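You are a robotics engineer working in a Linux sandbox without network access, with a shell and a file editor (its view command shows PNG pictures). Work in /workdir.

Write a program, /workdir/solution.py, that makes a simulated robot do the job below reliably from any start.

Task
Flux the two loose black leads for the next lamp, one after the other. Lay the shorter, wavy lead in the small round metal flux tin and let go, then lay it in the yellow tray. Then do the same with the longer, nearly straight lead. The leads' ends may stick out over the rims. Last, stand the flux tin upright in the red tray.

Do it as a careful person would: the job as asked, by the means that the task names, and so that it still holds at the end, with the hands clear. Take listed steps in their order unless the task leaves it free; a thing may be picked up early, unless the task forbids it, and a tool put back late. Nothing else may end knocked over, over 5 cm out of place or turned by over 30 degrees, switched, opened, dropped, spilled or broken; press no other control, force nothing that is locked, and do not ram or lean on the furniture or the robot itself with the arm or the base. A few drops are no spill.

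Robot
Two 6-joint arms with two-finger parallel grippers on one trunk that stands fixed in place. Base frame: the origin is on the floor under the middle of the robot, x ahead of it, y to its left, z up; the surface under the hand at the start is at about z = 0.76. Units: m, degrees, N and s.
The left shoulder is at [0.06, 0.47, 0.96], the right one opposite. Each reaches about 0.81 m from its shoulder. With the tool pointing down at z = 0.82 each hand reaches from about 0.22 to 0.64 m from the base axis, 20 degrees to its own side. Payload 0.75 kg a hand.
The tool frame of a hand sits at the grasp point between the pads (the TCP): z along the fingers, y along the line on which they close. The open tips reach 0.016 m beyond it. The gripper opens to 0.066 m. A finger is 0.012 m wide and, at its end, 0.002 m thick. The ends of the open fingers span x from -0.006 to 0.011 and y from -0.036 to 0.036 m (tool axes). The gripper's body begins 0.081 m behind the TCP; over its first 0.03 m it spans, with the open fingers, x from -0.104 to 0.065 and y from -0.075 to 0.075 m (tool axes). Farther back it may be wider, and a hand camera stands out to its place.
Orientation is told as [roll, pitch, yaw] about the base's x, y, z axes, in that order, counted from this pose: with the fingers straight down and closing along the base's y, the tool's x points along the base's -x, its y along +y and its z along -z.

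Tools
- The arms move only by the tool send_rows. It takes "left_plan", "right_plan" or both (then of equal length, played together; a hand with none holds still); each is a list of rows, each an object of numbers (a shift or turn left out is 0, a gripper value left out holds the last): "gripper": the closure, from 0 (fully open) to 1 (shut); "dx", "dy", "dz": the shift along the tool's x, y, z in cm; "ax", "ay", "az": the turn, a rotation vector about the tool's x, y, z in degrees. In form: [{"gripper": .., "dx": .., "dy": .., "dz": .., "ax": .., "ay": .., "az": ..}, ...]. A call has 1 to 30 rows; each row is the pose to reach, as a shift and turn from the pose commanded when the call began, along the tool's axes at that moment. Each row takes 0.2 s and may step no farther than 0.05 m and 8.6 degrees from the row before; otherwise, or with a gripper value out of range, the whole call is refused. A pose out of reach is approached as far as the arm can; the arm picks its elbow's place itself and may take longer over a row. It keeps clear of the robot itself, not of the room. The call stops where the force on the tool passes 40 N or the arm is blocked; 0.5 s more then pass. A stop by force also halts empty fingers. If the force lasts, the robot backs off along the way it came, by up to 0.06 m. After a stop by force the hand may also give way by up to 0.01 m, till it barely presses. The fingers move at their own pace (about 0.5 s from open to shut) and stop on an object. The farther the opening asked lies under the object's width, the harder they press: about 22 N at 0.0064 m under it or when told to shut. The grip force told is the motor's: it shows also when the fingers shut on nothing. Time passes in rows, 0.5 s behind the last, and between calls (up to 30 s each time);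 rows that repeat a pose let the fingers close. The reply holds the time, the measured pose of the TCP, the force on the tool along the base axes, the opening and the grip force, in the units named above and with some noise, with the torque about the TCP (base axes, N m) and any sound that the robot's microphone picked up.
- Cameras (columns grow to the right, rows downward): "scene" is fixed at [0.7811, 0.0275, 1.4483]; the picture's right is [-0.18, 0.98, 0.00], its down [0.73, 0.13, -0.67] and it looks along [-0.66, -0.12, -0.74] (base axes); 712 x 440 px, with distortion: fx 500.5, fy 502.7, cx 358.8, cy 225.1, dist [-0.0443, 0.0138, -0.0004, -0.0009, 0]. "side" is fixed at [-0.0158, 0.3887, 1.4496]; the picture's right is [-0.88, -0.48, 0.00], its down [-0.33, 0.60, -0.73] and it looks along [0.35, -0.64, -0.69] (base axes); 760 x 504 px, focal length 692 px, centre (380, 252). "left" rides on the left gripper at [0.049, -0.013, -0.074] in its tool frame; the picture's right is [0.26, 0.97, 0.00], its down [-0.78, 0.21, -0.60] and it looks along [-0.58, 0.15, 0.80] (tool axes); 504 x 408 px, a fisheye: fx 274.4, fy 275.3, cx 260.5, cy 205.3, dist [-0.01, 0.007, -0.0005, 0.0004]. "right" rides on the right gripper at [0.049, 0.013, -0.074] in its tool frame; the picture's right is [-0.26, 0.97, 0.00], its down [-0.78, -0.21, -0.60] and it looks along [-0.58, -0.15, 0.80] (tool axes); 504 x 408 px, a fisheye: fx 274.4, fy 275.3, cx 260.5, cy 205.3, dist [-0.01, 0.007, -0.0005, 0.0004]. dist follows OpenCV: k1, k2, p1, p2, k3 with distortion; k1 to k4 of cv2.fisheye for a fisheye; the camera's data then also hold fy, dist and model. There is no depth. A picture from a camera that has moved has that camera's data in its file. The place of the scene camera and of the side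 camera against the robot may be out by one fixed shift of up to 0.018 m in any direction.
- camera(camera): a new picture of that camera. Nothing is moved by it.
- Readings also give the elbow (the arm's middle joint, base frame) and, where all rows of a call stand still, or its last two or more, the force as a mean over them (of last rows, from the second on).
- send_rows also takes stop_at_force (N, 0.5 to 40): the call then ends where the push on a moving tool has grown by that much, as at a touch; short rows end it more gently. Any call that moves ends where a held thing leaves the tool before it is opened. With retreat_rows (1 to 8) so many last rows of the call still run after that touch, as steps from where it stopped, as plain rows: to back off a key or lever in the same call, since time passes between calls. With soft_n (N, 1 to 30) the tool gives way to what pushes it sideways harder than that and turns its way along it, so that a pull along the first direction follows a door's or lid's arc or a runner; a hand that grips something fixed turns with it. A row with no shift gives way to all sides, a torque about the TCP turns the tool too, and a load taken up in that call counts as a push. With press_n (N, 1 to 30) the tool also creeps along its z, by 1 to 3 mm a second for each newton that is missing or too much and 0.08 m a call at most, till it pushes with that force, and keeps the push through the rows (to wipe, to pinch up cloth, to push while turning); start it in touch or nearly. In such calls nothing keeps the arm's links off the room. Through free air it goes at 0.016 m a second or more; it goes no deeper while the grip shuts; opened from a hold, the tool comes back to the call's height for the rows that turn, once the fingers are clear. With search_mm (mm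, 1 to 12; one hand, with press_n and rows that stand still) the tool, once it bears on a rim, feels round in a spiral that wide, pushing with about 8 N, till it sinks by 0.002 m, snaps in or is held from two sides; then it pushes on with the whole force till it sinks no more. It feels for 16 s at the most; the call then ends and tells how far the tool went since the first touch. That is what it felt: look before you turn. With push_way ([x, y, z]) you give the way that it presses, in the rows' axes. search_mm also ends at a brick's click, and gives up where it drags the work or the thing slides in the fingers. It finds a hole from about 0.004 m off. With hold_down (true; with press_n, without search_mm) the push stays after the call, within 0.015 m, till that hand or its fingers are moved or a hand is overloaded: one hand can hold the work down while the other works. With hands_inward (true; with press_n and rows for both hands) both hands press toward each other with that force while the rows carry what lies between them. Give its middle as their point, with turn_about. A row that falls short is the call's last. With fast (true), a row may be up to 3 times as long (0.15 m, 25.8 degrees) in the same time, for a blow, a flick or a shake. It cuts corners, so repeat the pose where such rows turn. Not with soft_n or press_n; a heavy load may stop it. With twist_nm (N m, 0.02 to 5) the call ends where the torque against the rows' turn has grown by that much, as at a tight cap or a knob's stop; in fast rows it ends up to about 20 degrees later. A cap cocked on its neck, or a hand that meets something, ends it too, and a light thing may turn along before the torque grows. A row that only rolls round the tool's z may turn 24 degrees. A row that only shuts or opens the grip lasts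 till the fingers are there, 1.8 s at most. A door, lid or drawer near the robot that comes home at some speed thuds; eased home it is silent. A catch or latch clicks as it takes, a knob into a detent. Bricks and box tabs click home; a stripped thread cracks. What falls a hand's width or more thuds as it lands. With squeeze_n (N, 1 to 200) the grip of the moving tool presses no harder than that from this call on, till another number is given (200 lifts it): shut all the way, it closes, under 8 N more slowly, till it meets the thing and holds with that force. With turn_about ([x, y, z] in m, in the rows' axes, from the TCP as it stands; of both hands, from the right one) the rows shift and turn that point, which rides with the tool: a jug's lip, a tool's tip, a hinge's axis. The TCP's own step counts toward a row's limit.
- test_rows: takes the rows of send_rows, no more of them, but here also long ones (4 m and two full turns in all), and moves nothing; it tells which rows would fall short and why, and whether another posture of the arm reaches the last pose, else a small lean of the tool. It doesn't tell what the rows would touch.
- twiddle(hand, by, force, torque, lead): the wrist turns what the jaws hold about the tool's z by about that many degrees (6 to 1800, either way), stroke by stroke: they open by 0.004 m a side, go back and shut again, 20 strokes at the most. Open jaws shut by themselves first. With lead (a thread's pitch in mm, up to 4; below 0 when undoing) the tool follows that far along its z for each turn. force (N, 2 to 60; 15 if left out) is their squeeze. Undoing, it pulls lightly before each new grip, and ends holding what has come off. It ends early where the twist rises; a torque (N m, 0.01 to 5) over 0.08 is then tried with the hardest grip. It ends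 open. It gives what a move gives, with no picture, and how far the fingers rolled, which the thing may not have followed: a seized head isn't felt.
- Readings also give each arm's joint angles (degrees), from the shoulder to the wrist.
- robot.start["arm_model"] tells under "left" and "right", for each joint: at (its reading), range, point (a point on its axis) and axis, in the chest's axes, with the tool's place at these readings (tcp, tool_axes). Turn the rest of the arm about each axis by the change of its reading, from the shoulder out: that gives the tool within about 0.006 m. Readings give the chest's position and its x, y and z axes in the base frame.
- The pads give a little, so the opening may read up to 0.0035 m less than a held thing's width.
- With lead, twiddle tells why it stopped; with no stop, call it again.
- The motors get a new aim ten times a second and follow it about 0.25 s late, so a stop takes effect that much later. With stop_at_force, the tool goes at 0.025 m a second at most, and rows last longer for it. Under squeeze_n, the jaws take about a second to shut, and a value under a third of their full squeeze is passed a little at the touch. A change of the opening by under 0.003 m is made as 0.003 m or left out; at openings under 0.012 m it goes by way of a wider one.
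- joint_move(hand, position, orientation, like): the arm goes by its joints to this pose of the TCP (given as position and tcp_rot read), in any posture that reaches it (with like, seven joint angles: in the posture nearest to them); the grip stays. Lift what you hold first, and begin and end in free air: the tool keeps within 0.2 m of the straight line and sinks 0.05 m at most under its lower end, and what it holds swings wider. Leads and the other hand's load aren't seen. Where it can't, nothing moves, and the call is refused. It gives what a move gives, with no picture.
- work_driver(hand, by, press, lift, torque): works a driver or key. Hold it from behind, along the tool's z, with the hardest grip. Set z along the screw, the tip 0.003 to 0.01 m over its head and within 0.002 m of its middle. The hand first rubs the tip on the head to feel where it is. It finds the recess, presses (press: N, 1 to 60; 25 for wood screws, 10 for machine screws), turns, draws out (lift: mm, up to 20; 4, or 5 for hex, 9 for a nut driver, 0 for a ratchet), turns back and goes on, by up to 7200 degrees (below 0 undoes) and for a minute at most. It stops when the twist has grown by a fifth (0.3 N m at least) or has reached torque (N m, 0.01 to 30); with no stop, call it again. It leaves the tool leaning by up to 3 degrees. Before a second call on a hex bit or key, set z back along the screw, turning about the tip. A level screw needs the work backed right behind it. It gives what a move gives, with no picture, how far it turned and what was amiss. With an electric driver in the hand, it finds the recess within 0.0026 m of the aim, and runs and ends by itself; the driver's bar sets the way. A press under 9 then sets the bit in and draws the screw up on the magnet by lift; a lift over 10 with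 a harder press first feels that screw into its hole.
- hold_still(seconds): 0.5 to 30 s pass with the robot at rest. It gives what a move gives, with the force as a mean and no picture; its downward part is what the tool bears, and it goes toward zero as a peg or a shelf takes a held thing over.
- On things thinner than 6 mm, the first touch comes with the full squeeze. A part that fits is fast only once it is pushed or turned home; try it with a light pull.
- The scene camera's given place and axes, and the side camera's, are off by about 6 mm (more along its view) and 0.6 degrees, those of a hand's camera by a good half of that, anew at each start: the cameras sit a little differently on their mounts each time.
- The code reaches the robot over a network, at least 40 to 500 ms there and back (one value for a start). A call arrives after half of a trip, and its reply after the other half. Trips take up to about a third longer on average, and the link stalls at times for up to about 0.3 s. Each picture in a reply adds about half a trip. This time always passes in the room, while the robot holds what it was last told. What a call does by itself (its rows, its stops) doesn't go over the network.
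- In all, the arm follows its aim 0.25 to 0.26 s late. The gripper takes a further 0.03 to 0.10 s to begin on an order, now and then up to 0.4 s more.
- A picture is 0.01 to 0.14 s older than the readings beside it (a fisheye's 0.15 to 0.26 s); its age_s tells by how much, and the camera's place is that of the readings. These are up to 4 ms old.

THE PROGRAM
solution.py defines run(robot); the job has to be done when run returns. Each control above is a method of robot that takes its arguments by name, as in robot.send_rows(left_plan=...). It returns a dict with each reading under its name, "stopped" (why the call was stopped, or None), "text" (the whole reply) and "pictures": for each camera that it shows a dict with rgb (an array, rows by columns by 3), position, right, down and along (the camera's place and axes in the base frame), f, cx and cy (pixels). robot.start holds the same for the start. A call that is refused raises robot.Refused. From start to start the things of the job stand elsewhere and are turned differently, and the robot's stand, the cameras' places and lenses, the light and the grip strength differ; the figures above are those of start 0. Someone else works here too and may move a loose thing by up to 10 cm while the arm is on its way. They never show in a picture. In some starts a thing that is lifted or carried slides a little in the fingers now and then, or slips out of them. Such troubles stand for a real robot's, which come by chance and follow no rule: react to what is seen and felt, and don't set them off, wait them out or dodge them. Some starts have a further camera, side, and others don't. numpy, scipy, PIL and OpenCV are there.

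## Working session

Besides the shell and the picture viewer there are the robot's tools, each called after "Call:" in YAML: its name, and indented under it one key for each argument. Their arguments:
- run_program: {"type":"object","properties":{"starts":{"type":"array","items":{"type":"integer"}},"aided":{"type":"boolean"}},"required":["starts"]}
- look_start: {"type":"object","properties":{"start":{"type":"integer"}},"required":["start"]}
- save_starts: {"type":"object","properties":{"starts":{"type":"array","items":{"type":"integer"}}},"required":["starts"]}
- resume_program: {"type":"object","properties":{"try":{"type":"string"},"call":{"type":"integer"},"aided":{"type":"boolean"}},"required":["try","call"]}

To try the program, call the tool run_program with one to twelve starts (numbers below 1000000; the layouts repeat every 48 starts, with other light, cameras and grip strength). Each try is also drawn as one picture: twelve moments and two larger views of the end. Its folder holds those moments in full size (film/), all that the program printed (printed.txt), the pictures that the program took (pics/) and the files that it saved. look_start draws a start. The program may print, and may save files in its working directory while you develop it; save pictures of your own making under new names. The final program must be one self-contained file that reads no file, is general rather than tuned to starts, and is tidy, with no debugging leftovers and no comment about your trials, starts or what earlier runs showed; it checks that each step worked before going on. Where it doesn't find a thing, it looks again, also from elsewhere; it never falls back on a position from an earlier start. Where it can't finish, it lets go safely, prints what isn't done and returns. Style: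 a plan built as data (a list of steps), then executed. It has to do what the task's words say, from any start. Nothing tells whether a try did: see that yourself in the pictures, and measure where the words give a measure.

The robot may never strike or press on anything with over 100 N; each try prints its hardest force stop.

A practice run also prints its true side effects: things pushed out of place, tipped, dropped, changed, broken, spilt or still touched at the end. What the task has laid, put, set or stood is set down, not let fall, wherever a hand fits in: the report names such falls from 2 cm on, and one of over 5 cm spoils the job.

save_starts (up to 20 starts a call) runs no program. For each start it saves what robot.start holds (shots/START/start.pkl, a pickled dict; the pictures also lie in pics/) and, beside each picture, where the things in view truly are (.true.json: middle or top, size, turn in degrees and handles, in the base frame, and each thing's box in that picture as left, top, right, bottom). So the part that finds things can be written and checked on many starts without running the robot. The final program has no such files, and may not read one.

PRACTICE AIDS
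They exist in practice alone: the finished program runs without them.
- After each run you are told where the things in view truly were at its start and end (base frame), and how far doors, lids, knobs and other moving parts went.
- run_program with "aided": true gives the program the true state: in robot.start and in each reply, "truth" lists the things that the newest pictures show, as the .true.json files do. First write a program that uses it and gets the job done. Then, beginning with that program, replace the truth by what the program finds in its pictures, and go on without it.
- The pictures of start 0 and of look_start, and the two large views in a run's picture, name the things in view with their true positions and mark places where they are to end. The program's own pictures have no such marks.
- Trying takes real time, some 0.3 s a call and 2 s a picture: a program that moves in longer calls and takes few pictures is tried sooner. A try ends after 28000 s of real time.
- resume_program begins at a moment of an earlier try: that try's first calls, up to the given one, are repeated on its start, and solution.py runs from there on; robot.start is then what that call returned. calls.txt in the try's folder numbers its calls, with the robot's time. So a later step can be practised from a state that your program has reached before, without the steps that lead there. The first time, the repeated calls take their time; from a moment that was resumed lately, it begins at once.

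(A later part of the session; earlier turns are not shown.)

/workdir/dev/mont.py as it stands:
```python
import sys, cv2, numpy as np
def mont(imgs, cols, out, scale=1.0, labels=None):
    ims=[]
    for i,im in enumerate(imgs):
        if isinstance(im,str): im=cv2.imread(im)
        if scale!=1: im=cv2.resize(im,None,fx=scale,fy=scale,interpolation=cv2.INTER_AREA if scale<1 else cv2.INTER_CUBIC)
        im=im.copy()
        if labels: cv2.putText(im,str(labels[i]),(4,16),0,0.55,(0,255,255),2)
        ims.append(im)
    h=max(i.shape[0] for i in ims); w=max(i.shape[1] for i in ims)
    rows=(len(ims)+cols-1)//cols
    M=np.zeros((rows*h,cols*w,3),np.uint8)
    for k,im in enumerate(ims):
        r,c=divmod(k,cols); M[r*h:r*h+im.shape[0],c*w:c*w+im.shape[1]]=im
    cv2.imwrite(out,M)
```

```bash
cd /workdir && cat src/d_arm.py src/e_choose.py
```

```text
# ---------------------------------------------------------------- the arms

class Arm:
    """One arm. Its soft joints sag and stop short of their aim, and every move makes up for that."""
    LINKS = (0.3059, 0.3, 0.2)
    LONGEST_REACH, LOWEST_SHOULDER = 0.574, 68.0
    JOINT_LIMITS = np.array([170.0, 100.0, 170.0, 100.0, 120.0, 170.0])
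    PLAY = np.array([0.13, 1.1, 0.42, 0.1, 0.25, 0.22])
    OPEN, STIFFNESS = 0.066, 3000.0

    def __init__(self, robot, side):
        self.robot, self.side = robot, side
        outward = 1 if side == "left" else -1
        self.shoulder = np.array([0.06, 0.47 * outward, 0.96])
        self.parking = Pose(np.array([0.3, 0.35 * outward, 1.0]), TOOL_DOWN)
        self.read(robot.start)
        self.command, self.free_push = self.pose, 0.0
        self.lag = {1: -self.PLAY.copy(), -1: self.PLAY.copy()}
        self.eye_shift = camera_shift(robot.start["pictures"][side], self.pose, self.width)

    def read(self, reply):
        attitude = Rotation.from_euler("xyz", reply[f"{self.side}_tcp_rot"], degrees=True).as_matrix()
        self.pose = Pose(np.array(reply[f"{self.side}_position"]), attitude @ TOOL_DOWN)
        self.push = reply[f"{self.side}_wrist_force"][2]
        self.width = reply[f"{self.side}_width"]

    def view_of(self, picture):
        view = View(picture)
        view.eye += self.pose.R @ self.eye_shift
        for side in (-1, 1):
            view.hide(self.pose.apply(on_finger(np.vstack([FINGER_OUTLINE, FINGER_CORNERS]), side, self.width)))
        return view

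    def look(self):
        return self.view_of(self.robot.camera(camera=self.side)["pictures"][self.side])

    def wrist(self, pose):
        """The wrist's heading, distance and height from the shoulder."""
        wrist = pose.p - self.LINKS[2] * pose.R[..., 2] - self.shoulder
        return heading(wrist), length(wrist[..., :2]), wrist[..., 2]

    def joints(self, pose):
        upper, fore, _ = self.LINKS
        swing, out, up = self.wrist(pose)
        elbow = np.arccos(np.clip((out ** 2 + up ** 2 - upper ** 2 - fore ** 2) / (2 * upper * fore), -1, 1))
        lift = np.arctan2(out, up) - np.arctan2(fore * np.sin(elbow), upper + fore * np.cos(elbow))
        m = (turn(2, swing) @ turn(1, np.degrees(lift + elbow))).swapaxes(-1, -2) @ pose.R
        return np.stack([swing, *np.degrees([lift, elbow, np.arctan2(m[..., 1, 2], m[..., 0, 2]),
                                             np.arccos(np.clip(m[..., 2, 2], -1, 1)),
                                             np.arctan2(m[..., 2, 1], -m[..., 2, 0])])], -1)

    def forward(self, q):
        upper = turn(2, q[0]) @ turn(1, q[1])
        fore = upper @ turn(1, q[2])
        hand = fore @ turn(2, q[3]) @ turn(1, q[4]) @ turn(2, q[5])
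        return Pose(self.shoulder + np.dot(self.LINKS, [upper[:, 2], fore[:, 2], hand[:, 2]]), hand)

    def spare_reach(self, pose):
        upper, fore, _ = self.LINKS
        _, out, up = self.wrist(pose)
        elbow = upper * turn(1, self.LOWEST_SHOULDER)[:, 2]
        farthest = np.minimum(elbow[0] + np.sqrt(fore ** 2 - np.clip(up - elbow[2], -fore, 0) ** 2),
                              np.sqrt(np.maximum(self.LONGEST_REACH ** 2 - up ** 2, 0)))
        return farthest - out

    def within_reach(self, pose):
        return pose.shifted(min(self.spare_reach(pose), 0) * turn(2, self.wrist(pose)[0])[:, 0])

    def strain(self, poses):
        """The cost of poses: for leaning, for nearing the arm's limits and for turning the hand to get there."""
        q, spare = self.joints(poses), self.spare_reach(poses)
        lean = np.degrees(np.arccos(np.clip(-poses.R[..., 2, 2], -1, 1)))
        beyond = (spare < 0) | (abs(q) > self.JOINT_LIMITS).any(-1) | (q[..., 4] < 15) | (lean > 46)
        return (IMPOSSIBLE * beyond + (lean / 15) ** 2 + 6 * ramp(-spare, -0.03, 0) ** 2
                + 3 * ramp(abs(q[..., 5]), 145, 170) + abs(q[..., 5] - self.joints(self.pose)[5]) / 120)

    def sag(self, pose):
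        return np.array([0, max(0, 4 * (self.wrist(pose)[1] - 0.34)), 0, 0, 0, 0])

    def send(self, aims, opening=None):
        poses = [pose for start, aim in zip([self.command, *aims], aims) for pose in self.way(start, aim, 1.65) or [aim]]
        for first in range(0, len(poses), 30):
            rows = []
            for pose in poses[first:first + 30]:
                step = self.command.inverse() @ pose
                rows.append(dict(zip(("dx", "dy", "dz", "ax", "ay", "az"), np.r_[100 * step.p, spin_of(step.R)].tolist())))
                if opening is not None:
                    rows[-1]["gripper"] = 1 - opening / self.OPEN
            reply = self.robot.send_rows(**{f"{self.side}_plan": rows})
            self.read(reply)
            self.command = self.pose if reply["stopped"] else pose
            if reply["stopped"]:
                raise Failed(f"the {self.side} arm was stopped: {reply['stopped']}")

    def way(self, start, goal, stride=1.0):
        """Poses on the straight line to a goal; the hand turns the way round that its wrist allows."""
        change = self.joints(goal) - self.joints(start)
        twist = change[0] - change[5]
        twist += wrap(heading(goal.R[:, 1]) - heading(start.R[:, 1]) - twist)
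        tilt = spin_of(turn(2, -twist) @ goal.R @ start.R.T)
        count = int(np.ceil(max(length(goal.p - start.p) / 0.02, np.hypot(twist, length(tilt)) / 5) / stride - 1e-6))
        return [Pose(start.p + part * (goal.p - start.p), turn(2, part * twist) @ spin(part * tilt) @ start.R)
                for part in np.arange(1, count + 1) / max(count, 1)]

    def follow(self, way, opening=None):
        """Goes through the poses, each joint's aim leading it by its lag, and learns these lags."""
        first = q = self.joints(self.pose)
        lead, direction, aims = wrap(self.joints(self.command) - q), np.zeros(6), []
        for pose in map(self.within_reach, way or [self.pose]):
            change = wrap(self.joints(pose) - q)
            q = q + change
            direction = np.where(abs(change) > 0.02, np.sign(change), direction)
            lead = np.where(direction == 0, lead, -self.sag(pose) - np.where(direction > 0, self.lag[1], self.lag[-1]))
            aims.append(self.forward(q + lead))
        self.send(aims + 2 * aims[-1:], opening)
        error = np.clip(wrap(self.joints(self.pose) - q), -0.6, 0.6) * (direction * (q - first) > 0.1)
        for sign in (1, -1):
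            self.lag[sign] += error * np.where(direction == sign, 0.6, 0.3)

    def move(self, *goals, opening=None):
        legs = zip((self.pose, *goals), goals)
        self.follow([pose for start, goal in legs for pose in self.way(start, goal)], opening)

    def grip(self, opening):
        self.send([self.command] * 4, opening)

    def sink(self, depth):
        """Goes on downward in small steps, and tells whether a touch ended that early; it then stops pressing."""
        end, self.free_push, held_back = self.pose.p[2] - depth, abs(self.push), 0.0
        while self.pose.p[2] > end + 0.0007:
            before = self.pose.p[2]
            step = min(0.002, before - end + 0.0003)
            self.send([self.command.raised(-step)] * 2)
            held_back = max(0.0, held_back + step - (before - self.pose.p[2]) - 0.0003)
            if self.push > self.free_push + (3.5 if held_back > 0.002 else 5.5) or held_back > 0.007:
                self.send([self.command.raised(held_back)] * 2)
                self.ease()
                return True
            if held_back < 0.001:
                self.free_push += 0.5 * (abs(self.push) - self.free_push)
        return False

    def ease(self):
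        """Backs off till the push that is read is hardly more than the joints' friction gave in free air."""
        for _ in range(5):
            if self.push > self.free_push + 2:
                self.send([self.command.raised((self.push - self.free_push) / self.STIFFNESS)] * 2)

    def park(self):
        if length(self.pose.p - self.parking.p) > 0.03:
            self.move(self.parking, opening=self.OPEN)


# ---------------------------------------------------------------- choosing where the hand goes

HAND_BODY = np.array([[-0.104, -0.035, -0.081], [-0.104, 0.035, -0.081], [0.065, -0.03, -0.074], [0.065, 0.03, -0.074],
                      [-0.04, -0.075, -0.081], [-0.04, 0.075, -0.081], [0.02, -0.075, -0.081], [0.02, 0.075, -0.081]])
FINGER = np.vstack([FINGERTIP * [1, 0, 1], FINGERTIP + [0, 0.002, 0]] + [
    FINGERTIP + [x, min(0.002 + 0.5 * up, 0.03), -up]
    for up in (0.004, 0.009, 0.015, 0.022, 0.03, 0.04, 0.056, 0.072)
    for x in np.linspace(-0.005 - 0.38 * up, 0.005 + 0.17 * up, 3)])
AJAR, NARROW, WIDE = 0.01, 0.014, 0.022
NEAR, FAR = 0.003, 0.008
SIDESTEP = 0.022


def fingers(opening):
    return np.vstack([on_finger(FINGER, side, opening) for side in (-1, 1)])


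def rise_needed(points, obstacles, margin, radii=0.0):
    """How far sets of points have to rise to clear the fixed things and the obstacles."""
    top = np.where(points[..., 0] < PLATE_EDGE + margin, PLATE_TOP, BENCH)
    for obstacle in (FarCorners, *obstacles):
        outside, rim, floor = obstacle.walls(points)
        top = np.maximum(top, np.where(outside > margin, BENCH, np.where(outside > -margin, rim, floor)))
    return (top + radii - points[..., 2]).max(-1)


def pose_cost(arm, poses):
    """The arm's strain, and a cost for bringing the hand's body low, above all where tall equipment may stand."""
    x, y, z = np.moveaxis(poses.apply(HAND_BODY), -1, 0)
    room = (z - np.where(x < PLATE_EDGE + 0.02, PLATE_TOP, BENCH + 0.035)).min(-1)
    astray = np.maximum(ramp(x, 0.55, 0.62) * ramp(-z, -0.88, -0.82), ramp(abs(y), 0.36, 0.43) * ramp(-z, -0.94, -0.9))
    return arm.strain(poses) + IMPOSSIBLE * (room < 0.008) + 5 * ramp(-room, -0.025, -0.008) + 12 * astray.max(-1)


@dataclass
class Choice:
    cost: float
    arm: Arm = None
    tool: Pose = None
    opening: float = 0.0
    grounded: bool = False


def best_viewpoint(arm, point, yaws, height):
    """A pose from which the hand's camera sees all round a point, with the fingers at that height over it."""
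    yaw, lean = combinations(yaws, (0, 10, 20, 30, 40))
    outward = turn(2, heading(point - arm.shoulder))
    attitudes = outward @ turn(1, -lean) @ outward.T @ turn(2, yaw) @ TOOL_DOWN
    poses = Pose(point - attitudes @ (FINGERTIP + [-0.025, 0, height]), attitudes)
    outline = np.vstack([fingers(Arm.OPEN + 2 * SIDESTEP), HAND_BODY])
    rise = np.maximum(rise_needed(poses.apply(outline), [], 0.02) + 0.015, 0)
    poses = poses.raised(rise)
    cost = pose_cost(arm, poses) + 50 * rise
    return Choice(cost.min(), arm, poses[cost.argmin()])


def possible_grips(arm, thing, obstacles, leads):
    """For each way of leaning the hand, the best place to pinch the thing; after a miss, another place and depth."""
    anchors, tangents, up, anchor_cost = thing.anchors()
    anchor_cost += sum(3 * (length(anchors - thing.pose.apply(miss)) < 0.01) for miss in thing.misses)
    anchor_cost += sum(12 * ramp(-lead.walls(anchors)[0], -0.02, -0.01) for lead in leads)
    bite = thing.BITE + (0.0, 0.003, -0.003)[len(thing.misses) % 3]
    sideways = unit(np.cross(up, tangents))
    frames = np.stack([np.cross(sideways, up), sideways, np.broadcast_to(up, sideways.shape)], -1)
    choices = []
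    for pitch, roll, flip in product(range(-30, 31, 10), thing.ROLLS, (1, -1)):
        z = -(frames @ turn(0, roll) @ turn(1, pitch))[..., 2]
        y = flip * unit(np.cross(z, tangents))
        attitudes = np.stack([np.cross(y, z), y, z], -1)
        deepest = Pose(anchors + bite * z - attitudes @ FINGERTIP, attitudes)
        options = []
        for opening, opening_cost in ((WIDE, 0), (NARROW, 3)):
            points = deepest.apply(np.vstack([fingers(opening), fingers(opening / 2), fingers(0.0)]))
            floor, near, far = (rise_needed(points, obstacles, margin) for margin in (0.0, NEAR, FAR))
            poses = deepest.raised(np.clip(near, 0, bite))
            cost = (pose_cost(arm, poses) + anchor_cost + opening_cost + 8 * (z * tangents).sum(-1) ** 2
                    + 6 * (ramp(near, 0, bite) - ramp(floor, 0, bite)) + 5 * ramp(far - bite, -0.0012, 0.001)
                    + 30 * ramp(near - bite, -0.0012, 0.001) + 1000 * np.maximum(near - bite, 0))
            best = cost.argmin()
            options.append(Choice(cost[best], arm, poses[best], opening, floor[best] > -0.002))
        choices.append(min(options, key=lambda choice: choice.cost))
    return choices


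def best_release(arm, thing, hold, target, obstacles):
    """Where to open the hand, so that the held thing lies as deep and as centrally in the target as it can."""
    attitudes, offsets, cost = thing.layings(hold)
    index, yaw = combinations(range(len(cost)), range(0, 360, 10))
    attitudes, offsets = turn(2, yaw) @ attitudes[index], offsets[index]
    lying = Pose(target.pose.p + offsets[:, None] * turn(2, yaw)[..., 0] - attitudes @ thing.centre, attitudes)
    cost = cost[index] + (offsets / target.ROOM) ** 2
    keep = arm.strain((lying @ hold.inverse()).raised(0.02)) + cost < IMPOSSIBLE
    if not keep.any():
        return Choice(IMPOSSIBLE)
    lying, cost = lying[keep], cost[keep]
    tools = lying @ hold.inverse()
    body, tips = lying.apply(thing.body[::2]), tools.apply(fingers(NARROW))
    near, far = (np.maximum(rise_needed(body, obstacles, margin, thing.radii[::2]),
                            rise_needed(tips, obstacles, margin, NEAR)) for margin in (NEAR, FAR))
    others = [obstacle for obstacle in obstacles if obstacle is not target]
    crowded = rise_needed(body * [1, 1, 0], others, 0.015) > BENCH
    tools = tools.raised(near)
    cost += (pose_cost(arm, tools) + 150 * (near + far + 0.1) + 5 * ramp(near, -0.008, -0.002) + 2 * crowded
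             + 6 * ramp(-body[..., 0].min(-1), -0.25, -0.2))
    best = cost.argmin()
    tool = tools[best]
    roomy = rise_needed(tool.apply(fingers(WIDE)), obstacles, FAR) < 0
    return Choice(cost[best], arm, tool, WIDE if roomy else NARROW, thing.STANDS)


def best_grip(arms, thing, target, obstacles, leads):
    """The grip that is best for both taking the thing, clear of other leads, and laying it in the target."""
    best = Choice(IMPOSSIBLE)
    grips = [grip for arm in arms for grip in possible_grips(arm, thing, obstacles, leads)]
    for grip in sorted(grips, key=lambda choice: choice.cost):
        if grip.cost + 8 > best.cost:
            break
        grip.cost += best_release(grip.arm, thing, grip.tool.inverse() @ thing.pose, target, obstacles).cost
        best = min(best, grip, key=lambda choice: choice.cost)
    return best
```

```bash
cd /workdir && cat src/f_job.py src/z_debug.py; cat dev/build.sh
```

```text
# ---------------------------------------------------------------- doing the job

@dataclass
class Step:
    thing: object
    target: object

    def __str__(self):
        return f"the {self.thing.name} into the {self.target.name}"


class Job:
    ATTEMPTS = 8
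    EMPTY, FIRM, THICKEST = 0.0002, 0.0012, 0.009
    LEEWAY = 0.12
    CARRY_HEIGHT, FREE_HEIGHT = BENCH + 0.036, BENCH + 0.065
    SEARCH_POINTS = [(0.3, -0.02), (0.3, -0.18), (0.3, -0.32), (0.45, -0.28), (0.46, -0.12), (0.46, 0.05), (0.44, 0.2),
                     (0.3, 0.16)]

    def __init__(self, robot, leads, containers):
        self.robot, self.leads, self.containers = robot, leads, containers
        self.troubles = (Failed, robot.Refused)
        self.arms = [Arm(robot, side) for side in ("left", "right")]
        self.arm, self.load, self.hold = None, None, None
        pictures = robot.start["pictures"]
        self.fixed_cameras = [name for name in ("scene", "side") if name in pictures]
        views = [View(pictures[name]) for name in self.fixed_cameras] + [arm.view_of(pictures[arm.side]) for arm in self.arms]
        for thing in containers + leads:
            thing.pose = next(iter(self.sight(thing, views)), None)

    def obstacles(self, thing=None):
        return [container for container in self.containers if container is not thing and container.pose is not None]

    def other_leads(self, thing):
        return [lead for lead in self.leads if lead is not thing and lead.pose is not None]

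    def engage(self, arm):
        if arm is not self.arm:
            for other in self.arms:
                if other is not arm:
                    other.park()
            self.arm = arm

    def clear_hands(self):
        for arm in self.arms:
            arm.park()
        self.arm = None

    def cleared(self, way):
        """Poses shifted off the base plate and raised, till the hand and its load pass over everything."""
        outline, height = fingers(Arm.OPEN), self.FREE_HEIGHT
        if self.load is not None:
            body = self.hold.apply(self.load.body)
            drooping = body + np.outer(length(body - FINGERTIP), [0, 0, self.load.DROOP])
            outline, height = np.vstack([fingers(0.0), drooping]), self.CARRY_HEIGHT
        leads, shifts = self.other_leads(self.load), []
        for pose in way:
            x, _, z = pose.apply(outline).min(0)
            shift = np.array([max(PLATE_EDGE + 0.016 - x, 0), 0, 0])
            over = rise_needed(pose.apply(np.vstack([outline, HAND_BODY])) + shift, leads, 0.015) + 0.01
            shifts.append(shift + max(height - z, over, 0) * UP)
        return [pose.shifted(np.max(shifts[max(i - 1, 0):i + 2], 0)) for i, pose in enumerate(way)]

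    def across(self, goal):
        return self.cleared([self.arm.pose] + self.arm.way(self.arm.pose, goal, stride=0.9))

    def travel(self, goal, opening=Arm.OPEN):
        """Takes the empty hand up, across and down."""
        self.arm.move(*self.across(goal), goal, opening=opening)

    # ---- finding

    def overview(self):
        return [View(self.robot.camera(camera=name)["pictures"][name]) for name in self.fixed_cameras]

    @staticmethod
    def sight(thing, views, leeway=0.17):
        """Rough poses of a thing, the likeliest first. Places on which cameras agree count most."""
        sightings = [thing.find(view, WORK_AREA) for view in views]
        sightings = sorted((s for s in sightings if s.quality > thing.GOOD - leeway and s.seen > 0.25
                            and FarCorners.walls(s.pose.p)[0] > 0), key=Sighting.worth, reverse=True)
        places = []
        while sightings:
            same = [s for s in sightings if length(s.pose.p - sightings[0].pose.p) < 0.06]
            sightings = [s for s in sightings if length(s.pose.p - same[0].pose.p) >= 0.06]
            weights = [s.worth() ** 4 for s in same]
            places.append((sum(weights), Pose(np.average([s.pose.p for s in same], 0, weights), same[0].pose.R)))
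        return [pose for _, pose in sorted(places, key=lambda place: -place[0])]

    def likely_places(self, thing):
        """Where the fixed cameras see a thing, then where a search with the hands does."""
        self.clear_hands()
        yield from self.sight(thing, self.overview())
        for x, y in self.SEARCH_POINTS:
            self.travel(self.viewpoint(self.arms, np.array([x, y, BENCH]), np.arange(0, 360, 15), 0.14))
            yield from self.sight(thing, [self.arm.look()])

    def viewpoint(self, arms, point, yaws, height):
        """Engages the arm that sees a point best, and gives the pose from which it does."""
        choice = min((best_viewpoint(arm, point, yaws, height) for arm in arms),
                     key=lambda choice: choice.cost + 5 * (choice.arm is not self.arm))
        self.engage(choice.arm)
        return choice.tool

    def glance(self, view):
        """Takes the poses of the containers that a close view shows well."""
        for container in self.obstacles(self.load):
            sighting = container.find(view, box_around(container.pose.p, 0.12))
            stayed = length(sighting.pose.p - container.pose.p) < 0.03
            if sighting.quality > container.GOOD + (0 if stayed else 0.15) and sighting.seen > 0.45:
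                container.pose = sighting.pose

    def inspect(self, thing, arms, leeway):
        """Measures a thing from close by, and tells whether it was at or near its supposed place."""
        for _ in range(3):
            supposed = thing.pose
            tool = self.viewpoint(arms, supposed.p, thing.view_yaws(), 0.07)
            views = []
            for sidestep in (SIDESTEP, -SIDESTEP) if thing.STEREO else (0,):
                self.travel(tool.shifted(sidestep * tool.R[:, 1]))
                views.insert(0, self.arm.look())
            self.glance(views[0])
            sighting = thing.examine(views, self.obstacles(thing))
            if sighting.quality < thing.GOOD - leeway or sighting.seen < 0.3:
                break
            thing.pose = sighting.pose
            if sighting.seen > 0.6 and length(thing.pose.p - supposed.p) < 0.04:
                thing.witness = self.arm
                return True
        return False

    def locate(self, thing):
        """Makes sure that a hand has measured a thing; a search that finds nothing is made once more."""
        if thing.witness is not None or thing.pose is not None and self.inspect(thing, self.arms, self.LEEWAY):
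            return
        for leeway in (0.0, self.LEEWAY):
            for thing.pose in self.likely_places(thing):
                if self.inspect(thing, self.arms, leeway):
                    return
        thing.pose = None
        raise Lost(f"the {thing.name} is nowhere to be seen")

    def free_spot(self, thing, near):
        """The roomiest place in the middle of the bench, close to a point."""
        x, y = combinations(np.arange(0.29, 0.46, 0.01), np.arange(-0.25, 0.16, 0.01))
        points = np.c_[x, y, np.full_like(x, BENCH)]
        room = np.min([np.full_like(x, 0.05)] + [obstacle.walls(points)[0] for obstacle in self.obstacles(thing)], 0)
        return FreeSpot(Pose(points[(room - 0.15 * length(points - near)).argmax()], np.eye(3)))

    # ---- handling

    @staticmethod
    def moved_along(tool, before, after):
        """A pose of the tool, moved on the level as a thing has been."""
        rotation = turn(2, wrap(heading(after.R[:, 0]) - heading(before.R[:, 0]), 180))
        return Pose(before.p + (after.p - before.p) * [1, 1, 0] + rotation @ (tool.p - before.p), rotation @ tool.R)

    def choose_grip(self, thing, target):
        """A grip, as measured by the hand that is to make it."""
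        grip = best_grip(self.arms, thing, target, self.obstacles(thing), self.other_leads(thing))
        if grip.arm not in (None, thing.witness):
            if not self.inspect(thing, [grip.arm], self.LEEWAY):
                raise Failed(f"the {thing.name} isn't where it was")
            grip = best_grip([grip.arm], thing, target, self.obstacles(thing), self.other_leads(thing))
        return grip

    def take(self, thing, grip):
        arm, before = grip.arm, thing.pose
        self.engage(arm)
        above = grip.tool.raised(0.04)
        roomy = rise_needed(above.apply(fingers(Arm.OPEN)), self.obstacles(), 0.015) < -FAR
        self.travel(above, Arm.OPEN if roomy else grip.opening)
        sighting = thing.follow(arm.look())
        if sighting.quality < thing.GOOD - 2.5 * self.LEEWAY or length(sighting.pose.p - before.p) > 0.02:
            raise Failed(f"the {thing.name} isn't where it was")
        thing.pose, thing.witness = sighting.pose, None
        tool = self.moved_along(grip.tool, before, thing.pose)
        arm.grip(grip.opening)
        arm.move(tool.raised(0.02))
        arm.move(tool.raised(0.01))
        if arm.sink(arm.pose.p[2] - tool.p[2] + 0.012 * grip.grounded) and grip.grounded:
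            arm.grip(AJAR)
            arm.ease()
            arm.sink(0.006)
        arm.grip(0.0)
        self.load, self.hold = thing, grip.tool.inverse() @ before
        thing.misses.append(self.hold.inverse().apply(FINGERTIP))
        self.check_load(self.FIRM)
        thing.misses.clear()
        thing.lifted = True
        self.carry(arm.pose)

    def check_load(self, least_width=EMPTY):
        thing = self.load
        thing.pose = self.arm.pose @ self.hold
        if not least_width < self.arm.width < self.THICKEST:
            self.load = None
            raise Failed(f"the {thing.name} isn't in the fingers")

    def carry(self, goal):
        """Carries the load low over everything, till it hangs over a goal."""
        self.arm.move(*self.across(goal))
        self.check_load()

    def choose_release(self, target):
        release = best_release(self.arm, self.load, self.hold, target, self.obstacles(self.load))
        if release.cost >= IMPOSSIBLE:
            raise Failed(f"the {self.arm.side} hand can't reach where the {self.load.name} has to go")
        return release

    def deliver(self, target):
        """Takes the load to its target, which is measured once more on arrival, and lays it in."""
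        for tolerance in (0.015, 0.02, 0.025, 0.03):
            release, before = self.choose_release(target), target.pose
            self.carry(release.tool.shifted(-0.03 * release.tool.R[:, 0] * [1, 1, 0]))
            view = self.arm.look()
            if self.load.STANDS:
                view.hide(self.load.pose.apply(self.load.body))
            self.glance(view)
            sighting = target.follow(view)
            if sighting.quality < target.GOOD or sighting.seen < 0.3:
                target.witness = None
                target.pose = next(iter(self.sight(target, self.overview(), 0.0)), target.pose)
                continue
            target.pose = sighting.pose
            if length(target.pose.p - before.p) < tolerance:
                release.tool = self.moved_along(release.tool, before, target.pose)
                return self.lay_down(release)
        raise Failed(f"the {target.name} isn't where it was")

    def lay_down(self, release):
        arm = self.arm
        self.carry(release.tool)
        arm.move(release.tool.raised(0.009))
        arm.sink(arm.pose.p[2] - release.tool.p[2] + (0.012 if release.grounded else -0.001))
        self.check_load()
        self.load.lifted = False
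        self.load = None
        self.withdraw(release.opening)

    def withdraw(self, opening):
        self.arm.grip(opening)
        back = self.arm.pose.shifted(-0.02 * self.arm.pose.R[:, 2])
        self.arm.move(back, back.raised(max(0.0, self.FREE_HEIGHT + 0.03 - back.p[2])))

    def transfer(self, thing, target):
        """Takes a thing to its target, or, where no hand reaches both, to a place between them."""
        grip = self.choose_grip(thing, target)
        if grip.arm is not None:
            self.take(thing, grip)
            return self.deliver(target)
        spot = self.free_spot(thing, (thing.pose.p + target.pose.p) / 2)
        grip = self.choose_grip(thing, spot)
        if grip.arm is None:
            raise Failed(f"no hand reaches the {thing.name}")
        self.take(thing, grip)
        self.lay_down(self.choose_release(spot))

    def set_down(self):
        if self.load is not None:
            self.check_load()
            self.lay_down(self.choose_release(self.free_spot(self.load, self.arm.pose.p)))

    def draw_back(self):
        self.load = None
        if self.arm is not None and self.arm.pose.p[2] < self.FREE_HEIGHT + 0.02:
            self.withdraw(max(self.arm.width, NARROW))

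    def attempt(self, *actions):
        """Does each of the actions as far as it goes."""
        for action in actions:
            try:
                action()
            except self.troubles as trouble:
                print(f"While letting go: {trouble}.")

    def perform(self, step):
        """Goes on till the thing is seen to lie in its target, and tells whether that came about.

        What has merely fallen into its target is taken up again and set down.
        """
        thing, target = step.thing, step.target
        for attempt in range(self.ATTEMPTS + 1):
            try:
                for container in self.containers:
                    if container is target or container.pose is None:
                        self.locate(container)
                self.locate(thing)
                if thing.lies_in(target) and (not thing.lifted or attempt > self.ATTEMPTS // 2):
                    return True
                if attempt < self.ATTEMPTS:
                    self.transfer(thing, target)
            except self.troubles as trouble:
                print(f"Taking {step}: {trouble}.")
                thing.witness = None
                self.attempt(self.set_down, self.draw_back)
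                if isinstance(trouble, Lost):
                    break
        return False


def run(robot):
    wavy = Lead("wavy lead", [
        [-70.3, 1.0, 2.9], [-59.1, -3.4, 0.8], [-46.6, -8.2, -0.9], [-29.9, -12.7, -1.2], [-15.7, -13.4, -1.0],
        [-1.8, -10.7, 0.2], [11.9, -4.8, 1.4], [19.7, 1.9, 0.8], [22.9, 9.6, -0.8], [28.4, 15.1, -1.4],
        [40.5, 14.5, -1.3], [51.1, 9.9, 1.2], [57.4, 6.8, 3.1], [67.6, 1.0, 5.0]],
        balance_mm=(5, -1, 0), resting_rolls=(0, 180))
    straight = Lead("straight lead", [
        [-89.5, -4.1, -0.6], [-66.9, -1.1, -0.8], [-37.2, 2.3, -1.0], [-11.4, 3.7, -1.1], [14.2, 3.7, -1.2],
        [40.6, 2.1, -1.1], [63.2, -0.6, -0.3], [73.3, -1.9, 0.3], [89.5, -4.1, 1.1]],
        balance_mm=(9, 3, -1), resting_rolls=(0, 55, 90, 125, 180))
    tin, yellow_tray, red_tray = Tin("flux tin"), Tray("yellow tray", hue=48), Tray("red tray", hue=2)
    plan = [
        Step(wavy, tin),
        Step(wavy, yellow_tray),
        Step(straight, tin),
        Step(straight, yellow_tray),
        Step(tin, red_tray),
    ]
    job = Job(robot, [wavy, straight], [tin, yellow_tray, red_tray])
    undone = list(plan)
    while undone and job.perform(undone[0]):
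        undone.pop(0)
    if not undone:
        lasting = list({step.thing: step for step in plan}.values())[:-1]
        for step in lasting:
            step.thing.witness = None
        undone = [step for step in lasting if not job.perform(step)]
    job.attempt(*(arm.park for arm in job.arms))
    print("Not done: " + "; ".join(map(str, undone)) + "." if undone else "All done.")


# ---- development logging (not part of the final program)
import pickle as _pk, time as _time, traceback as _tb
np.set_printoptions(suppress=True, linewidth=220, precision=4)
_S = dict(robot=None, truth={}, n=0, t=0.0, calls=0, pics=0, views=[], job=None)
_NAMES = {'wavy lead': 'threaded housing wire', 'straight lead': 'connector lead', 'flux tin': 'flux tin', 'yellow tray': 'yellow parts tray', 'red tray': 'red scrap tray'}
def _log(*a):
    with open('log.txt', 'a') as f: print(f"[{_S['calls']:3d} {_S['t']:5.1f}]", *a, file=f)
def _ps(p): return f"({p.p[0]*1000:.0f},{p.p[1]*1000:.0f},{p.p[2]*1000:.1f}) rpy{Rotation.from_matrix(p.R).as_euler('xyz', degrees=True).round(0)}"
def _ts(p): return _ps(Pose(p.p, p.R @ TOOL_DOWN))
def _tr(th):
    t = _S['truth'].get(_NAMES.get(th.name))
    return '' if t is None else f"TRUE {(np.array(t['centre'])*1000).round(0)} yaw {t.get('yaw')} tilt {t.get('tilt')} z {t.get('foot_top_z')}"
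class _Robot:
    def __init__(self, r): self._r = r; self.start = r.start; self.Refused = r.Refused; self._note(r.start)
    def _note(self, reply):
        _S['t'] = reply.get('t', _S['t'])
        if reply.get('pictures'): _S['truth'] = {t['name']: t for t in reply.get('truth') or []}
    def __getattr__(self, name):
        f = getattr(self._r, name)
        def g(**kw):
            reply = f(**kw); _S['calls'] += 1; self._note(reply)
            if name == 'camera': _S['pics'] += 1
            if name == 'send_rows':
                extra = [k for k in reply if not k.startswith(('left_', 'right_', 'chest')) and k not in ('t', 'text', 'stopped', 'pictures', 'truth') and 'joints allow' not in k]
                if extra or reply['stopped'] or 'short' in reply['text']: _log('   REPLY', reply['stopped'], {k: reply[k] for k in extra})
            return reply
        return g
def _draw(view, thing, pose, tag):
    im = np.ascontiguousarray(np.asarray(view.lens['rgb'])[:, :, ::-1])
    if view.fisheye:
        cs, _ = cv2.findContours((view.clear > 0.5).astype(np.uint8), cv2.RETR_LIST, cv2.CHAIN_APPROX_SIMPLE); cv2.drawContours(im, cs, -1, (255, 128, 0), 1)
    for th, po, col in [(c, c.pose, (255, 255, 0)) for c in _S['job'].containers if c.pose is not None and c is not thing] + [(thing, pose, (0, 255, 0))]:
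        if isinstance(th, Tray):
            pts = np.c_[np.array([[1, 1], [1, -1], [-1, -1], [-1, 1], [1, 1]]) * th.HALF, np.zeros(5)]; pts = np.vstack([np.linspace(a, b, 10) for a, b in zip(pts, pts[1:])])
        else: pts = th.body[:48:2] if isinstance(th, Tin) else th.body[::4]
        for p in view.project(po.apply(pts)):
            if np.all(abs(p) < 5000): cv2.circle(im, (int(round(p[0])), int(round(p[1]))), 1, col, -1)
    _S['n'] += 1; name = f"v{_S['n']:02d}"
    cv2.putText(im, f'{name} {tag}', (4, 16), 0, 0.5, (0, 255, 255), 2); cv2.imwrite(name + '.jpg', im, [cv2.IMWRITE_JPEG_QUALITY, 92])
    return name
def _pack(v): return dict(lens={k: x for k, x in v.lens.items() if k != 'rgb'}, png=cv2.imencode('.png', np.asarray(v.lens['rgb']))[1], eye=v.eye, clear=np.packbits(v.clear > 0.5))
def _wrap_seeing(cls, name):
    f = getattr(cls, name)
    def g(self, views, *a):
        t0 = _time.process_time(); before = self.pose; s = f(self, views, *a); vs = views if isinstance(views, list) else [views]
        n = _draw(vs[0], self, s.pose, f'{name} {self.name} q{s.quality:.2f} s{s.seen:.2f}')
        _S['views'].append(dict(id=n, kind=name, thing=self.name, before=(before.p, before.R), after=(s.pose.p, s.pose.R), views=[_pack(v) for v in vs], truth=_S['truth'],
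                                containers={c.name: (c.pose.p, c.pose.R) for c in _S['job'].containers if c.pose is not None}))
        _log(f'  {n} {name} {self.name} q{s.quality:.2f} s{s.seen:.2f} {_ps(s.pose)} d{((s.pose.p-before.p)*1000).round(0)} {_time.process_time()-t0:.1f}s', _tr(self))
        return s
    setattr(cls, name, g)
for _c in (Lead, Container):
    for _n in ('examine', 'follow'): _wrap_seeing(_c, _n)
def _wrap(cls, name, pre=None, post=None):
    f = getattr(cls, name)
    def g(self, *a, **k):
        if pre: pre(self, *a, **k)
        r = f(self, *a, **k)
        if post: post(self, r, *a, **k)
        return r
    setattr(cls, name, g)
def _follow_post(arm, r, way, opening=None):
    if way:
        e = (arm.pose.p - way[-1].p) * 1000
        if length(e) > 3: _log(f'   move {arm.side[0]} n={len(way)} err {e.round(1)} at {_ts(arm.pose)} q{arm.joints(arm.pose).round(0)}')
_wrap(Arm, 'follow', post=_follow_post)
_trace = []
_wrap(Arm, 'send', post=lambda a, r, *x, **k: _trace.append(f'{a.pose.p[2]*1000:.1f}/{a.push:.0f}'))
_wrap(Arm, 'sink', pre=lambda a, d: (_trace.clear(), _trace.append(f'{a.pose.p[2]*1000:.1f}/{a.push:.0f}')), post=lambda a, r, d: _log(f'   sink {d*1000:.0f} touch={r} tipz={a.pose.apply(FINGERTIP)[2]*1000:.1f}', ' '.join(_trace)))
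_wrap(Arm, 'grip', post=lambda a, r, o: _log(f'   grip {o} -> {a.width} push {a.push} z {a.pose.p[2]*1000:.1f}'))
_wrap(Job, 'perform', pre=lambda j, s: _log(f'STEP {s}'), post=lambda j, r, s: _log(f' result {r}'))
_wrap(Job, 'take', pre=lambda j, th, g: _log(f' take {g.arm.side} cost {g.cost:.1f} {_ts(g.tool)} open {g.opening} grounded {g.grounded} anchor {((th.pose.inverse() @ g.tool).apply(FINGERTIP)*1000).round(0)}'))
_wrap(Job, 'lay_down', pre=lambda j, r: _log(f' lay cost {r.cost:.1f} {_ts(r.tool)} open {r.opening} thing {_ps(r.tool @ j.hold)} width {j.arm.width}'))
_wrap(Job, '__init__', pre=lambda j, *a: _S.update(job=j), post=lambda j, r, robot, leads, cs: [_log(f'start {t.name}', None if t.pose is None else _ps(t.pose)) for t in leads + cs])
_wrap(Job, 'check_load', pre=lambda j, *a: j.arm.width < 0.002 and _log(f'   thin {j.arm.width}'))
_finit = Failed.__init__
def _failed(self, *a): _finit(self, *a); _log(' FAILED', *a)
Failed.__init__ = _failed
_run = run
def run(robot):
    t0 = _time.time()
    try: _run(_Robot(robot))
    except Exception: _log(_tb.format_exc()); raise
    finally:
        _pk.dump(_S['views'], open('views.pkl', 'wb')); print(f"calls {_S['calls']} pics {_S['pics']} t {_S['t']} real {_time.time()-t0:.0f}")
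#!/bin/sh
cd /workdir
if [ "$1" = final ]; then cat src/[a-y]_*.py > solution.py; else cat src/[a-z]_*.py > solution.py; fi
python -m py_compile solution.py && wc -l solution.py
```

```bash
cd /workdir && ls runs | tail -30; cat dev/lg.sh dev/vm.py; cut -c1-260 runs/016_start28/log.txt | head -70
```

```text
012_start30
012_start33
012_start6
012_start7
013_start10
013_start11
013_start13
013_start14
013_start15
013_start29
013_start8
013_start9
014_start16
014_start17
014_start19
014_start20
014_start23
014_start24
015_start14
015_start29
015_start3
015_start32
016_start15
016_start17
016_start24
016_start25
016_start26
016_start27
016_start28
016_start31
#!/bin/sh
# lg.sh RUN from to : compact log
grep -v "   move " /workdir/runs/$1/log.txt | sed -e 's/^\[ */[/' | awk -F'[][ ]+' -v a=${2:-0} -v b=${3:-9999} '$2>=a && $2<=b' | sed -e 's/  */ /g' -e 's/rpy\[ */[/g' -e 's/\. / /g' -e 's/\.\]/]/g' -e 's/ lead / /' | cut -c1-${4:-190}
import sys,glob
sys.path.insert(0,'/workdir/dev')
from mont import *
d=glob.glob('/workdir/runs/'+sys.argv[1]+'*')[0]
fs=sorted(glob.glob(d+'/v*.jpg'))
if len(sys.argv)>2:
    ids=[]
    for a in sys.argv[2].split(','):
        ids+=list(range(int(a.split('-')[0]),int(a.split('-')[-1])+1))
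    fs=[f for f in fs if int(f.split('/v')[-1][:-4]) in ids]
n=len(fs); cols=min(n,4 if n<=16 else 6)
mont(fs,cols,'/workdir/dev/m.png',float(sys.argv[3]) if len(sys.argv)>3 else (1 if n<=3 else 0.8 if n<=16 else 0.55))
[  0   0.0] start wavy lead (239,60,763.0) rpy[ 0. -2. 73.]
[  0   0.0] start straight lead (421,-201,762.9) rpy[-0. -0.  7.]
[  0   0.0] start flux tin (323,-49,783.0) rpy[-0. -0.  0.]
[  0   0.0] start yellow tray (353,91,788.0) rpy[  0.   0. 106.]
[  0   0.0] start red tray (453,-82,788.0) rpy[ 0.  0. 90.]
[  0   0.0] STEP the wavy lead into the flux tin
[  3  17.4]   v01 examine flux tin q0.98 s1.00 (326,-44,783.0) rpy[-0. -0.  0.] d[-0.  0.  0.] 0.1s TRUE [335. -51. 771.] yaw -74.0 tilt 0 z [0.76, 0.783]
[  4  23.5]    move r n=20 err [ 2.2 -1.1 -2.3] at (214,45,864.7) rpy[-1.  0. 73.] q[74. 54. 51. -1. 76.  1.]
[  7  26.1]   v02 examine wavy lead q1.00 s1.00 (243,67,762.8) rpy[ 0. -1. 71.] d[ 4.  8. -0.] 0.2s TRUE [247.  59. 765.] yaw 77.0 tilt 0 z [0.759, 0.771]
[ 12  45.8]   v03 examine wavy lead q1.00 s1.00 (245,67,762.9) rpy[-0. -1. 75.] d[ 2. -0.  0.] 0.2s TRUE [247.  59. 765.] yaw 77.0 tilt 0 z [0.759, 0.771]
[ 12  45.8]  take left cost 24.0 (257,63,778.5) rpy[ -7.   0. -83.] open 0.022 grounded True anchor [ 2. -8. -1.]
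[ 14  52.3]   v04 follow wavy lead q1.00 s1.00 (246,62,762.8) rpy[ 0. -1. 74.] d[ 1. -5. -0.] 0.1s TRUE [247.  59. 765.] yaw 77.0 tilt 0 z [0.759, 0.771]
[ 15  54.1]    grip 0.022 -> 0.0219 push 3.7 z 817.5
[ 26  65.6]    sink 22 touch=True tipz=763.2 788.9/4 786.9/4 784.1/5 782.2/4 781.0/5 780.1/9 780.0/12 780.0/8 780.1/8 780.1/5
[ 27  67.2]    grip 0.01 -> 0.0093 push 3.1 z 779.9
[ 31  71.2]    sink 6 touch=True tipz=762.8 779.9/3 779.7/6 779.6/10 779.7/8 779.7/5
[ 32  72.9]    grip 0.0 -> 0.0025 push 3.5 z 779.9
[ 34  79.3]    move l n=18 err [-2.1 -1.3  2.6] at (359,-42,835.8) rpy[-12.   1.  -9.] q[-57.  63.  41. -10.  68. -45.]
[ 35  79.3]   v05 follow flux tin q0.98 s0.79 (332,-47,783.0) rpy[-0. -0. -0.] d[ 1. -1.  0.] 0.1s TRUE [335. -51. 771.] yaw -74.0 tilt 0 z [0.76, 0.783]
[ 35  79.3]  lay cost 22.6 (341,-38,801.6) rpy[-12.   1.  -8.] open 0.022 thing (334,-49,787.2) rpy[  5.  -0. 150.] width 0.0025
[ 37  83.6]    move l n=2 err [ 0.2 -1.   3.1] at (342,-39,813.7) rpy[-13.   1.  -8.] q[-58.  61.  49. -10.  62. -45.]
[ 42  88.6]    sink 11 touch=False tipz=786.3 813.7/5 809.1/5 808.6/5 805.5/5 804.1/4 802.8/5
[ 43  90.0]    grip 0.022 -> 0.0215 push 3.2 z 801.9
[ 48  95.8]   v06 examine wavy lead q0.73 s1.00 (326,-47,786.5) rpy[ 39.  17. 159.] d[-9.  3. -2.] 1.0s TRUE [332. -55. 786.] yaw 160.0 tilt 0 z [0.76, 0.812]
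[ 48  95.8]  result True
[ 48  95.8] STEP the wavy lead into the yellow tray
[ 50 100.4]   v07 examine yellow tray q0.98 s0.91 (358,95,788.0) rpy[  0.   0. 108.] d[0. 0. 0.] 0.2s TRUE [365.  90. 774.] yaw -72.0 tilt 0 z [0.76, 0.788]
[ 50 100.4]  take left cost 20.8 (363,-50,798.3) rpy[-16. -12. -35.] open 0.022 grounded False anchor [-32. -14.  -8.]
[ 51 108.0]    move l n=10 err [-0.5  3.5 -2.2] at (363,-47,836.1) rpy[-16. -11. -35.] q[-56.  58.  51. -13.  56. -14.]
[ 52 108.0]   v08 follow wavy lead q0.82 s0.69 (331,-48,786.3) rpy[ 39.  17. 157.] d[ 5. -1. -0.] 0.1s TRUE [332. -55. 786.] yaw 160.0 tilt 0 z [0.76, 0.812]
[ 53 110.0]    grip 0.022 -> 0.022 push 0.9 z 835.7
[ 64 121.5]    sink 11 touch=False tipz=782.2 809.5/5 807.5/5 806.0/4 803.9/5 801.3/5 799.4/5 799.3/5 799.2/6 799.2/8 799.0/8
[ 65 123.1]    grip 0.0 -> 0.0006 push 2.8 z 791.6
[ 65 123.1]    thin 0.0006
[ 65 123.1]  FAILED the wavy lead isn't in the fingers
[ 66 124.7]    grip 0.014 -> 0.0137 push 3.2 z 789.7
[ 67 126.7]    move l n=4 err [-1.1 -0.7 -3. ] at (368,-47,852.0) rpy[-16. -11. -37.] q[-55.  58.  49. -14.  59. -12.]
[ 71 130.5]   v09 examine wavy lead q1.00 s1.00 (311,-50,784.7) rpy[ -1.  -5. 154.] d[-20.  -1.   5.] 1.2s TRUE [326. -63. 765.] yaw 157.0 tilt 0 z [0.759, 0.771]
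[ 71 130.5]  take left cost 15.8 (321,-41,791.1) rpy[-7.  0. -7.] open 0.022 grounded False anchor [ -2.  -9. -11.]
[ 72 138.4]    move l n=6 err [0.5 0.5 2.9] at (322,-40,834.0) rpy[-7. -0. -8.] q[-62.  60.  46.  -4.  69. -53.]
[ 73 138.4]   v10 follow wavy lead q0.89 s1.00 (318,-54,784.6) rpy[ -1.  -5. 149.] d[ 7. -4. -0.] 0.1s TRUE [326. -63. 765.] yaw 157.0 tilt 0 z [0.759, 0.771]
[ 74 140.2]    grip 0.022 -> 0.0224 push 4.2 z 829.7
[ 81 147.9]    sink 10 touch=False tipz=773.6 800.8/3 800.3/4 797.7/5 794.7/3 793.8/4 790.5/3
[ 82 149.5]    grip 0.0 -> 0.0 push 3.4 z 789.7
[ 82 149.5]    thin 0.0
[ 82 149.5]  FAILED the wavy lead isn't in the fingers
[ 83 151.3]    grip 0.014 -> 0.0141 push 1.7 z 789.8
[ 87 157.1]    move l n=3 err [ 0.4  2.6 -3.3] at (284,-46,864.7) rpy[ -5.  -8. -32.] q[-67.  52.  55.   1.  63. -35.]
[ 88 157.1]   v11 examine wavy lead q1.00 s1.00 (309,-47,787.2) rpy[  0.  -7. 153.] d[-10.   7.   4.] 1.2s TRUE [326. -63. 765.] yaw 157.0 tilt 0 z [0.759, 0.771]
[ 88 157.1]  take left cost 14.3 (307,-36,801.6) rpy[-7.  0.  2.] open 0.022 grounded False anchor [ 9. -5. -4.]
[ 90 165.7]   v12 follow wavy lead q0.84 s1.00 (315,-54,787.2) rpy[  0.  -7. 149.] d[ 6. -7. -0.] 0.1s TRUE [326. -63. 765.] yaw 157.0 tilt 0 z [0.759, 0.771]
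[ 91 167.5]    grip 0.022 -> 0.0219 push 3.7 z 840.5
[ 98 175.2]    sink 11 touch=False tipz=785.1 812.7/5 810.9/4 808.2/5 806.1/5 804.9/5 802.0/4
[ 99 176.8]    grip 0.0 -> 0.0 push 4.8 z 801.6
[ 99 176.8]    thin 0.0
[ 99 176.8]  FAILED the wavy lead isn't in the fingers
[100 178.4]    grip 0.014 -> 0.0141 push 4.7 z 801.1
[105 184.4]   v13 examine wavy lead q1.00 s1.00 (308,-48,786.8) rpy[  1.  -6. 154.] d[-7.  6. -0.] 1.2s TRUE [326. -63. 765.] yaw 157.0 tilt 0 z [0.759, 0.771]
[105 184.4]  take left cost 14.8 (318,-38,795.6) rpy[-7.  0. -7.] open 0.022 grounded False anchor [ -2. -10.  -8.]
[107 192.6]   v14 follow wavy lead q0.92 s1.00 (317,-53,786.7) rpy[  1.  -6. 148.] d[ 9. -6. -0.] 0.1s TRUE [326. -63. 765.] yaw 157.0 tilt 0 z [0.759, 0.771]
[108 194.6]    grip 0.022 -> 0.0219 push 1.3 z 833.1
[114 201.3]    sink 9 touch=False tipz=777.6 804.5/5 803.5/5 799.5/4 798.2/5 794.4/4
[115 202.9]    grip 0.0 -> 0.0 push 3.2 z 794.1
[115 202.9]    thin 0.0
[115 202.9]  FAILED the wavy lead isn't in the fingers
[116 204.3]    grip 0.014 -> 0.0141 push 1.7 z 792.2
[121 210.1]   v15 examine wavy lead q1.00 s1.00 (308,-47,787.7) rpy[  4.  -6. 154.] d[-9.  4.  2.] 1.2s TRUE [326. -63. 765.] yaw 157.0 tilt 0 z [0.759, 0.771]
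[121 210.1]  take left cost 16.4 (325,-39,791.3) rpy[-17.   1. -12.] open 0.022 grounded False anchor [-10. -10. -11.]
[123 219.2]   v16 follow wavy lead q0.78 s1.00 (320,-52,787.7) rpy[  4.  -6. 148.] d[13. -5. -0.] 0.1s TRUE [326. -63. 765.] yaw 157.0 tilt 0 z [0.759, 0.771]
[124 221.1]    grip 0.022 -> 0.0217 push 3.0 z 830.1
```

```bash
cd /workdir/dev && python vm.py 016_start28 5,6,8,9 1.0 && cat ../runs/016_start28/printed.txt | head -30
```

```text
Taking the wavy lead into the yellow tray: the wavy lead isn't in the fingers.
Taking the wavy lead into the yellow tray: the wavy lead isn't in the fingers.
Taking the wavy lead into the yellow tray: the wavy lead isn't in the fingers.
Taking the wavy lead into the yellow tray: the wavy lead isn't in the fingers.
Taking the wavy lead into the yellow tray: the wavy lead isn't in the fingers.
Taking the wavy lead into the yellow tray: the wavy lead isn't in the fingers.
Taking the wavy lead into the yellow tray: the wavy lead isn't in the fingers.
Taking the wavy lead into the yellow tray: the wavy lead isn't in the fingers.
Not done: the wavy lead into the yellow tray; the straight lead into the flux tin; the straight lead into the yellow tray; the flux tin into the red tray.
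calls 195 pics 34 t 336.3 real 476
```

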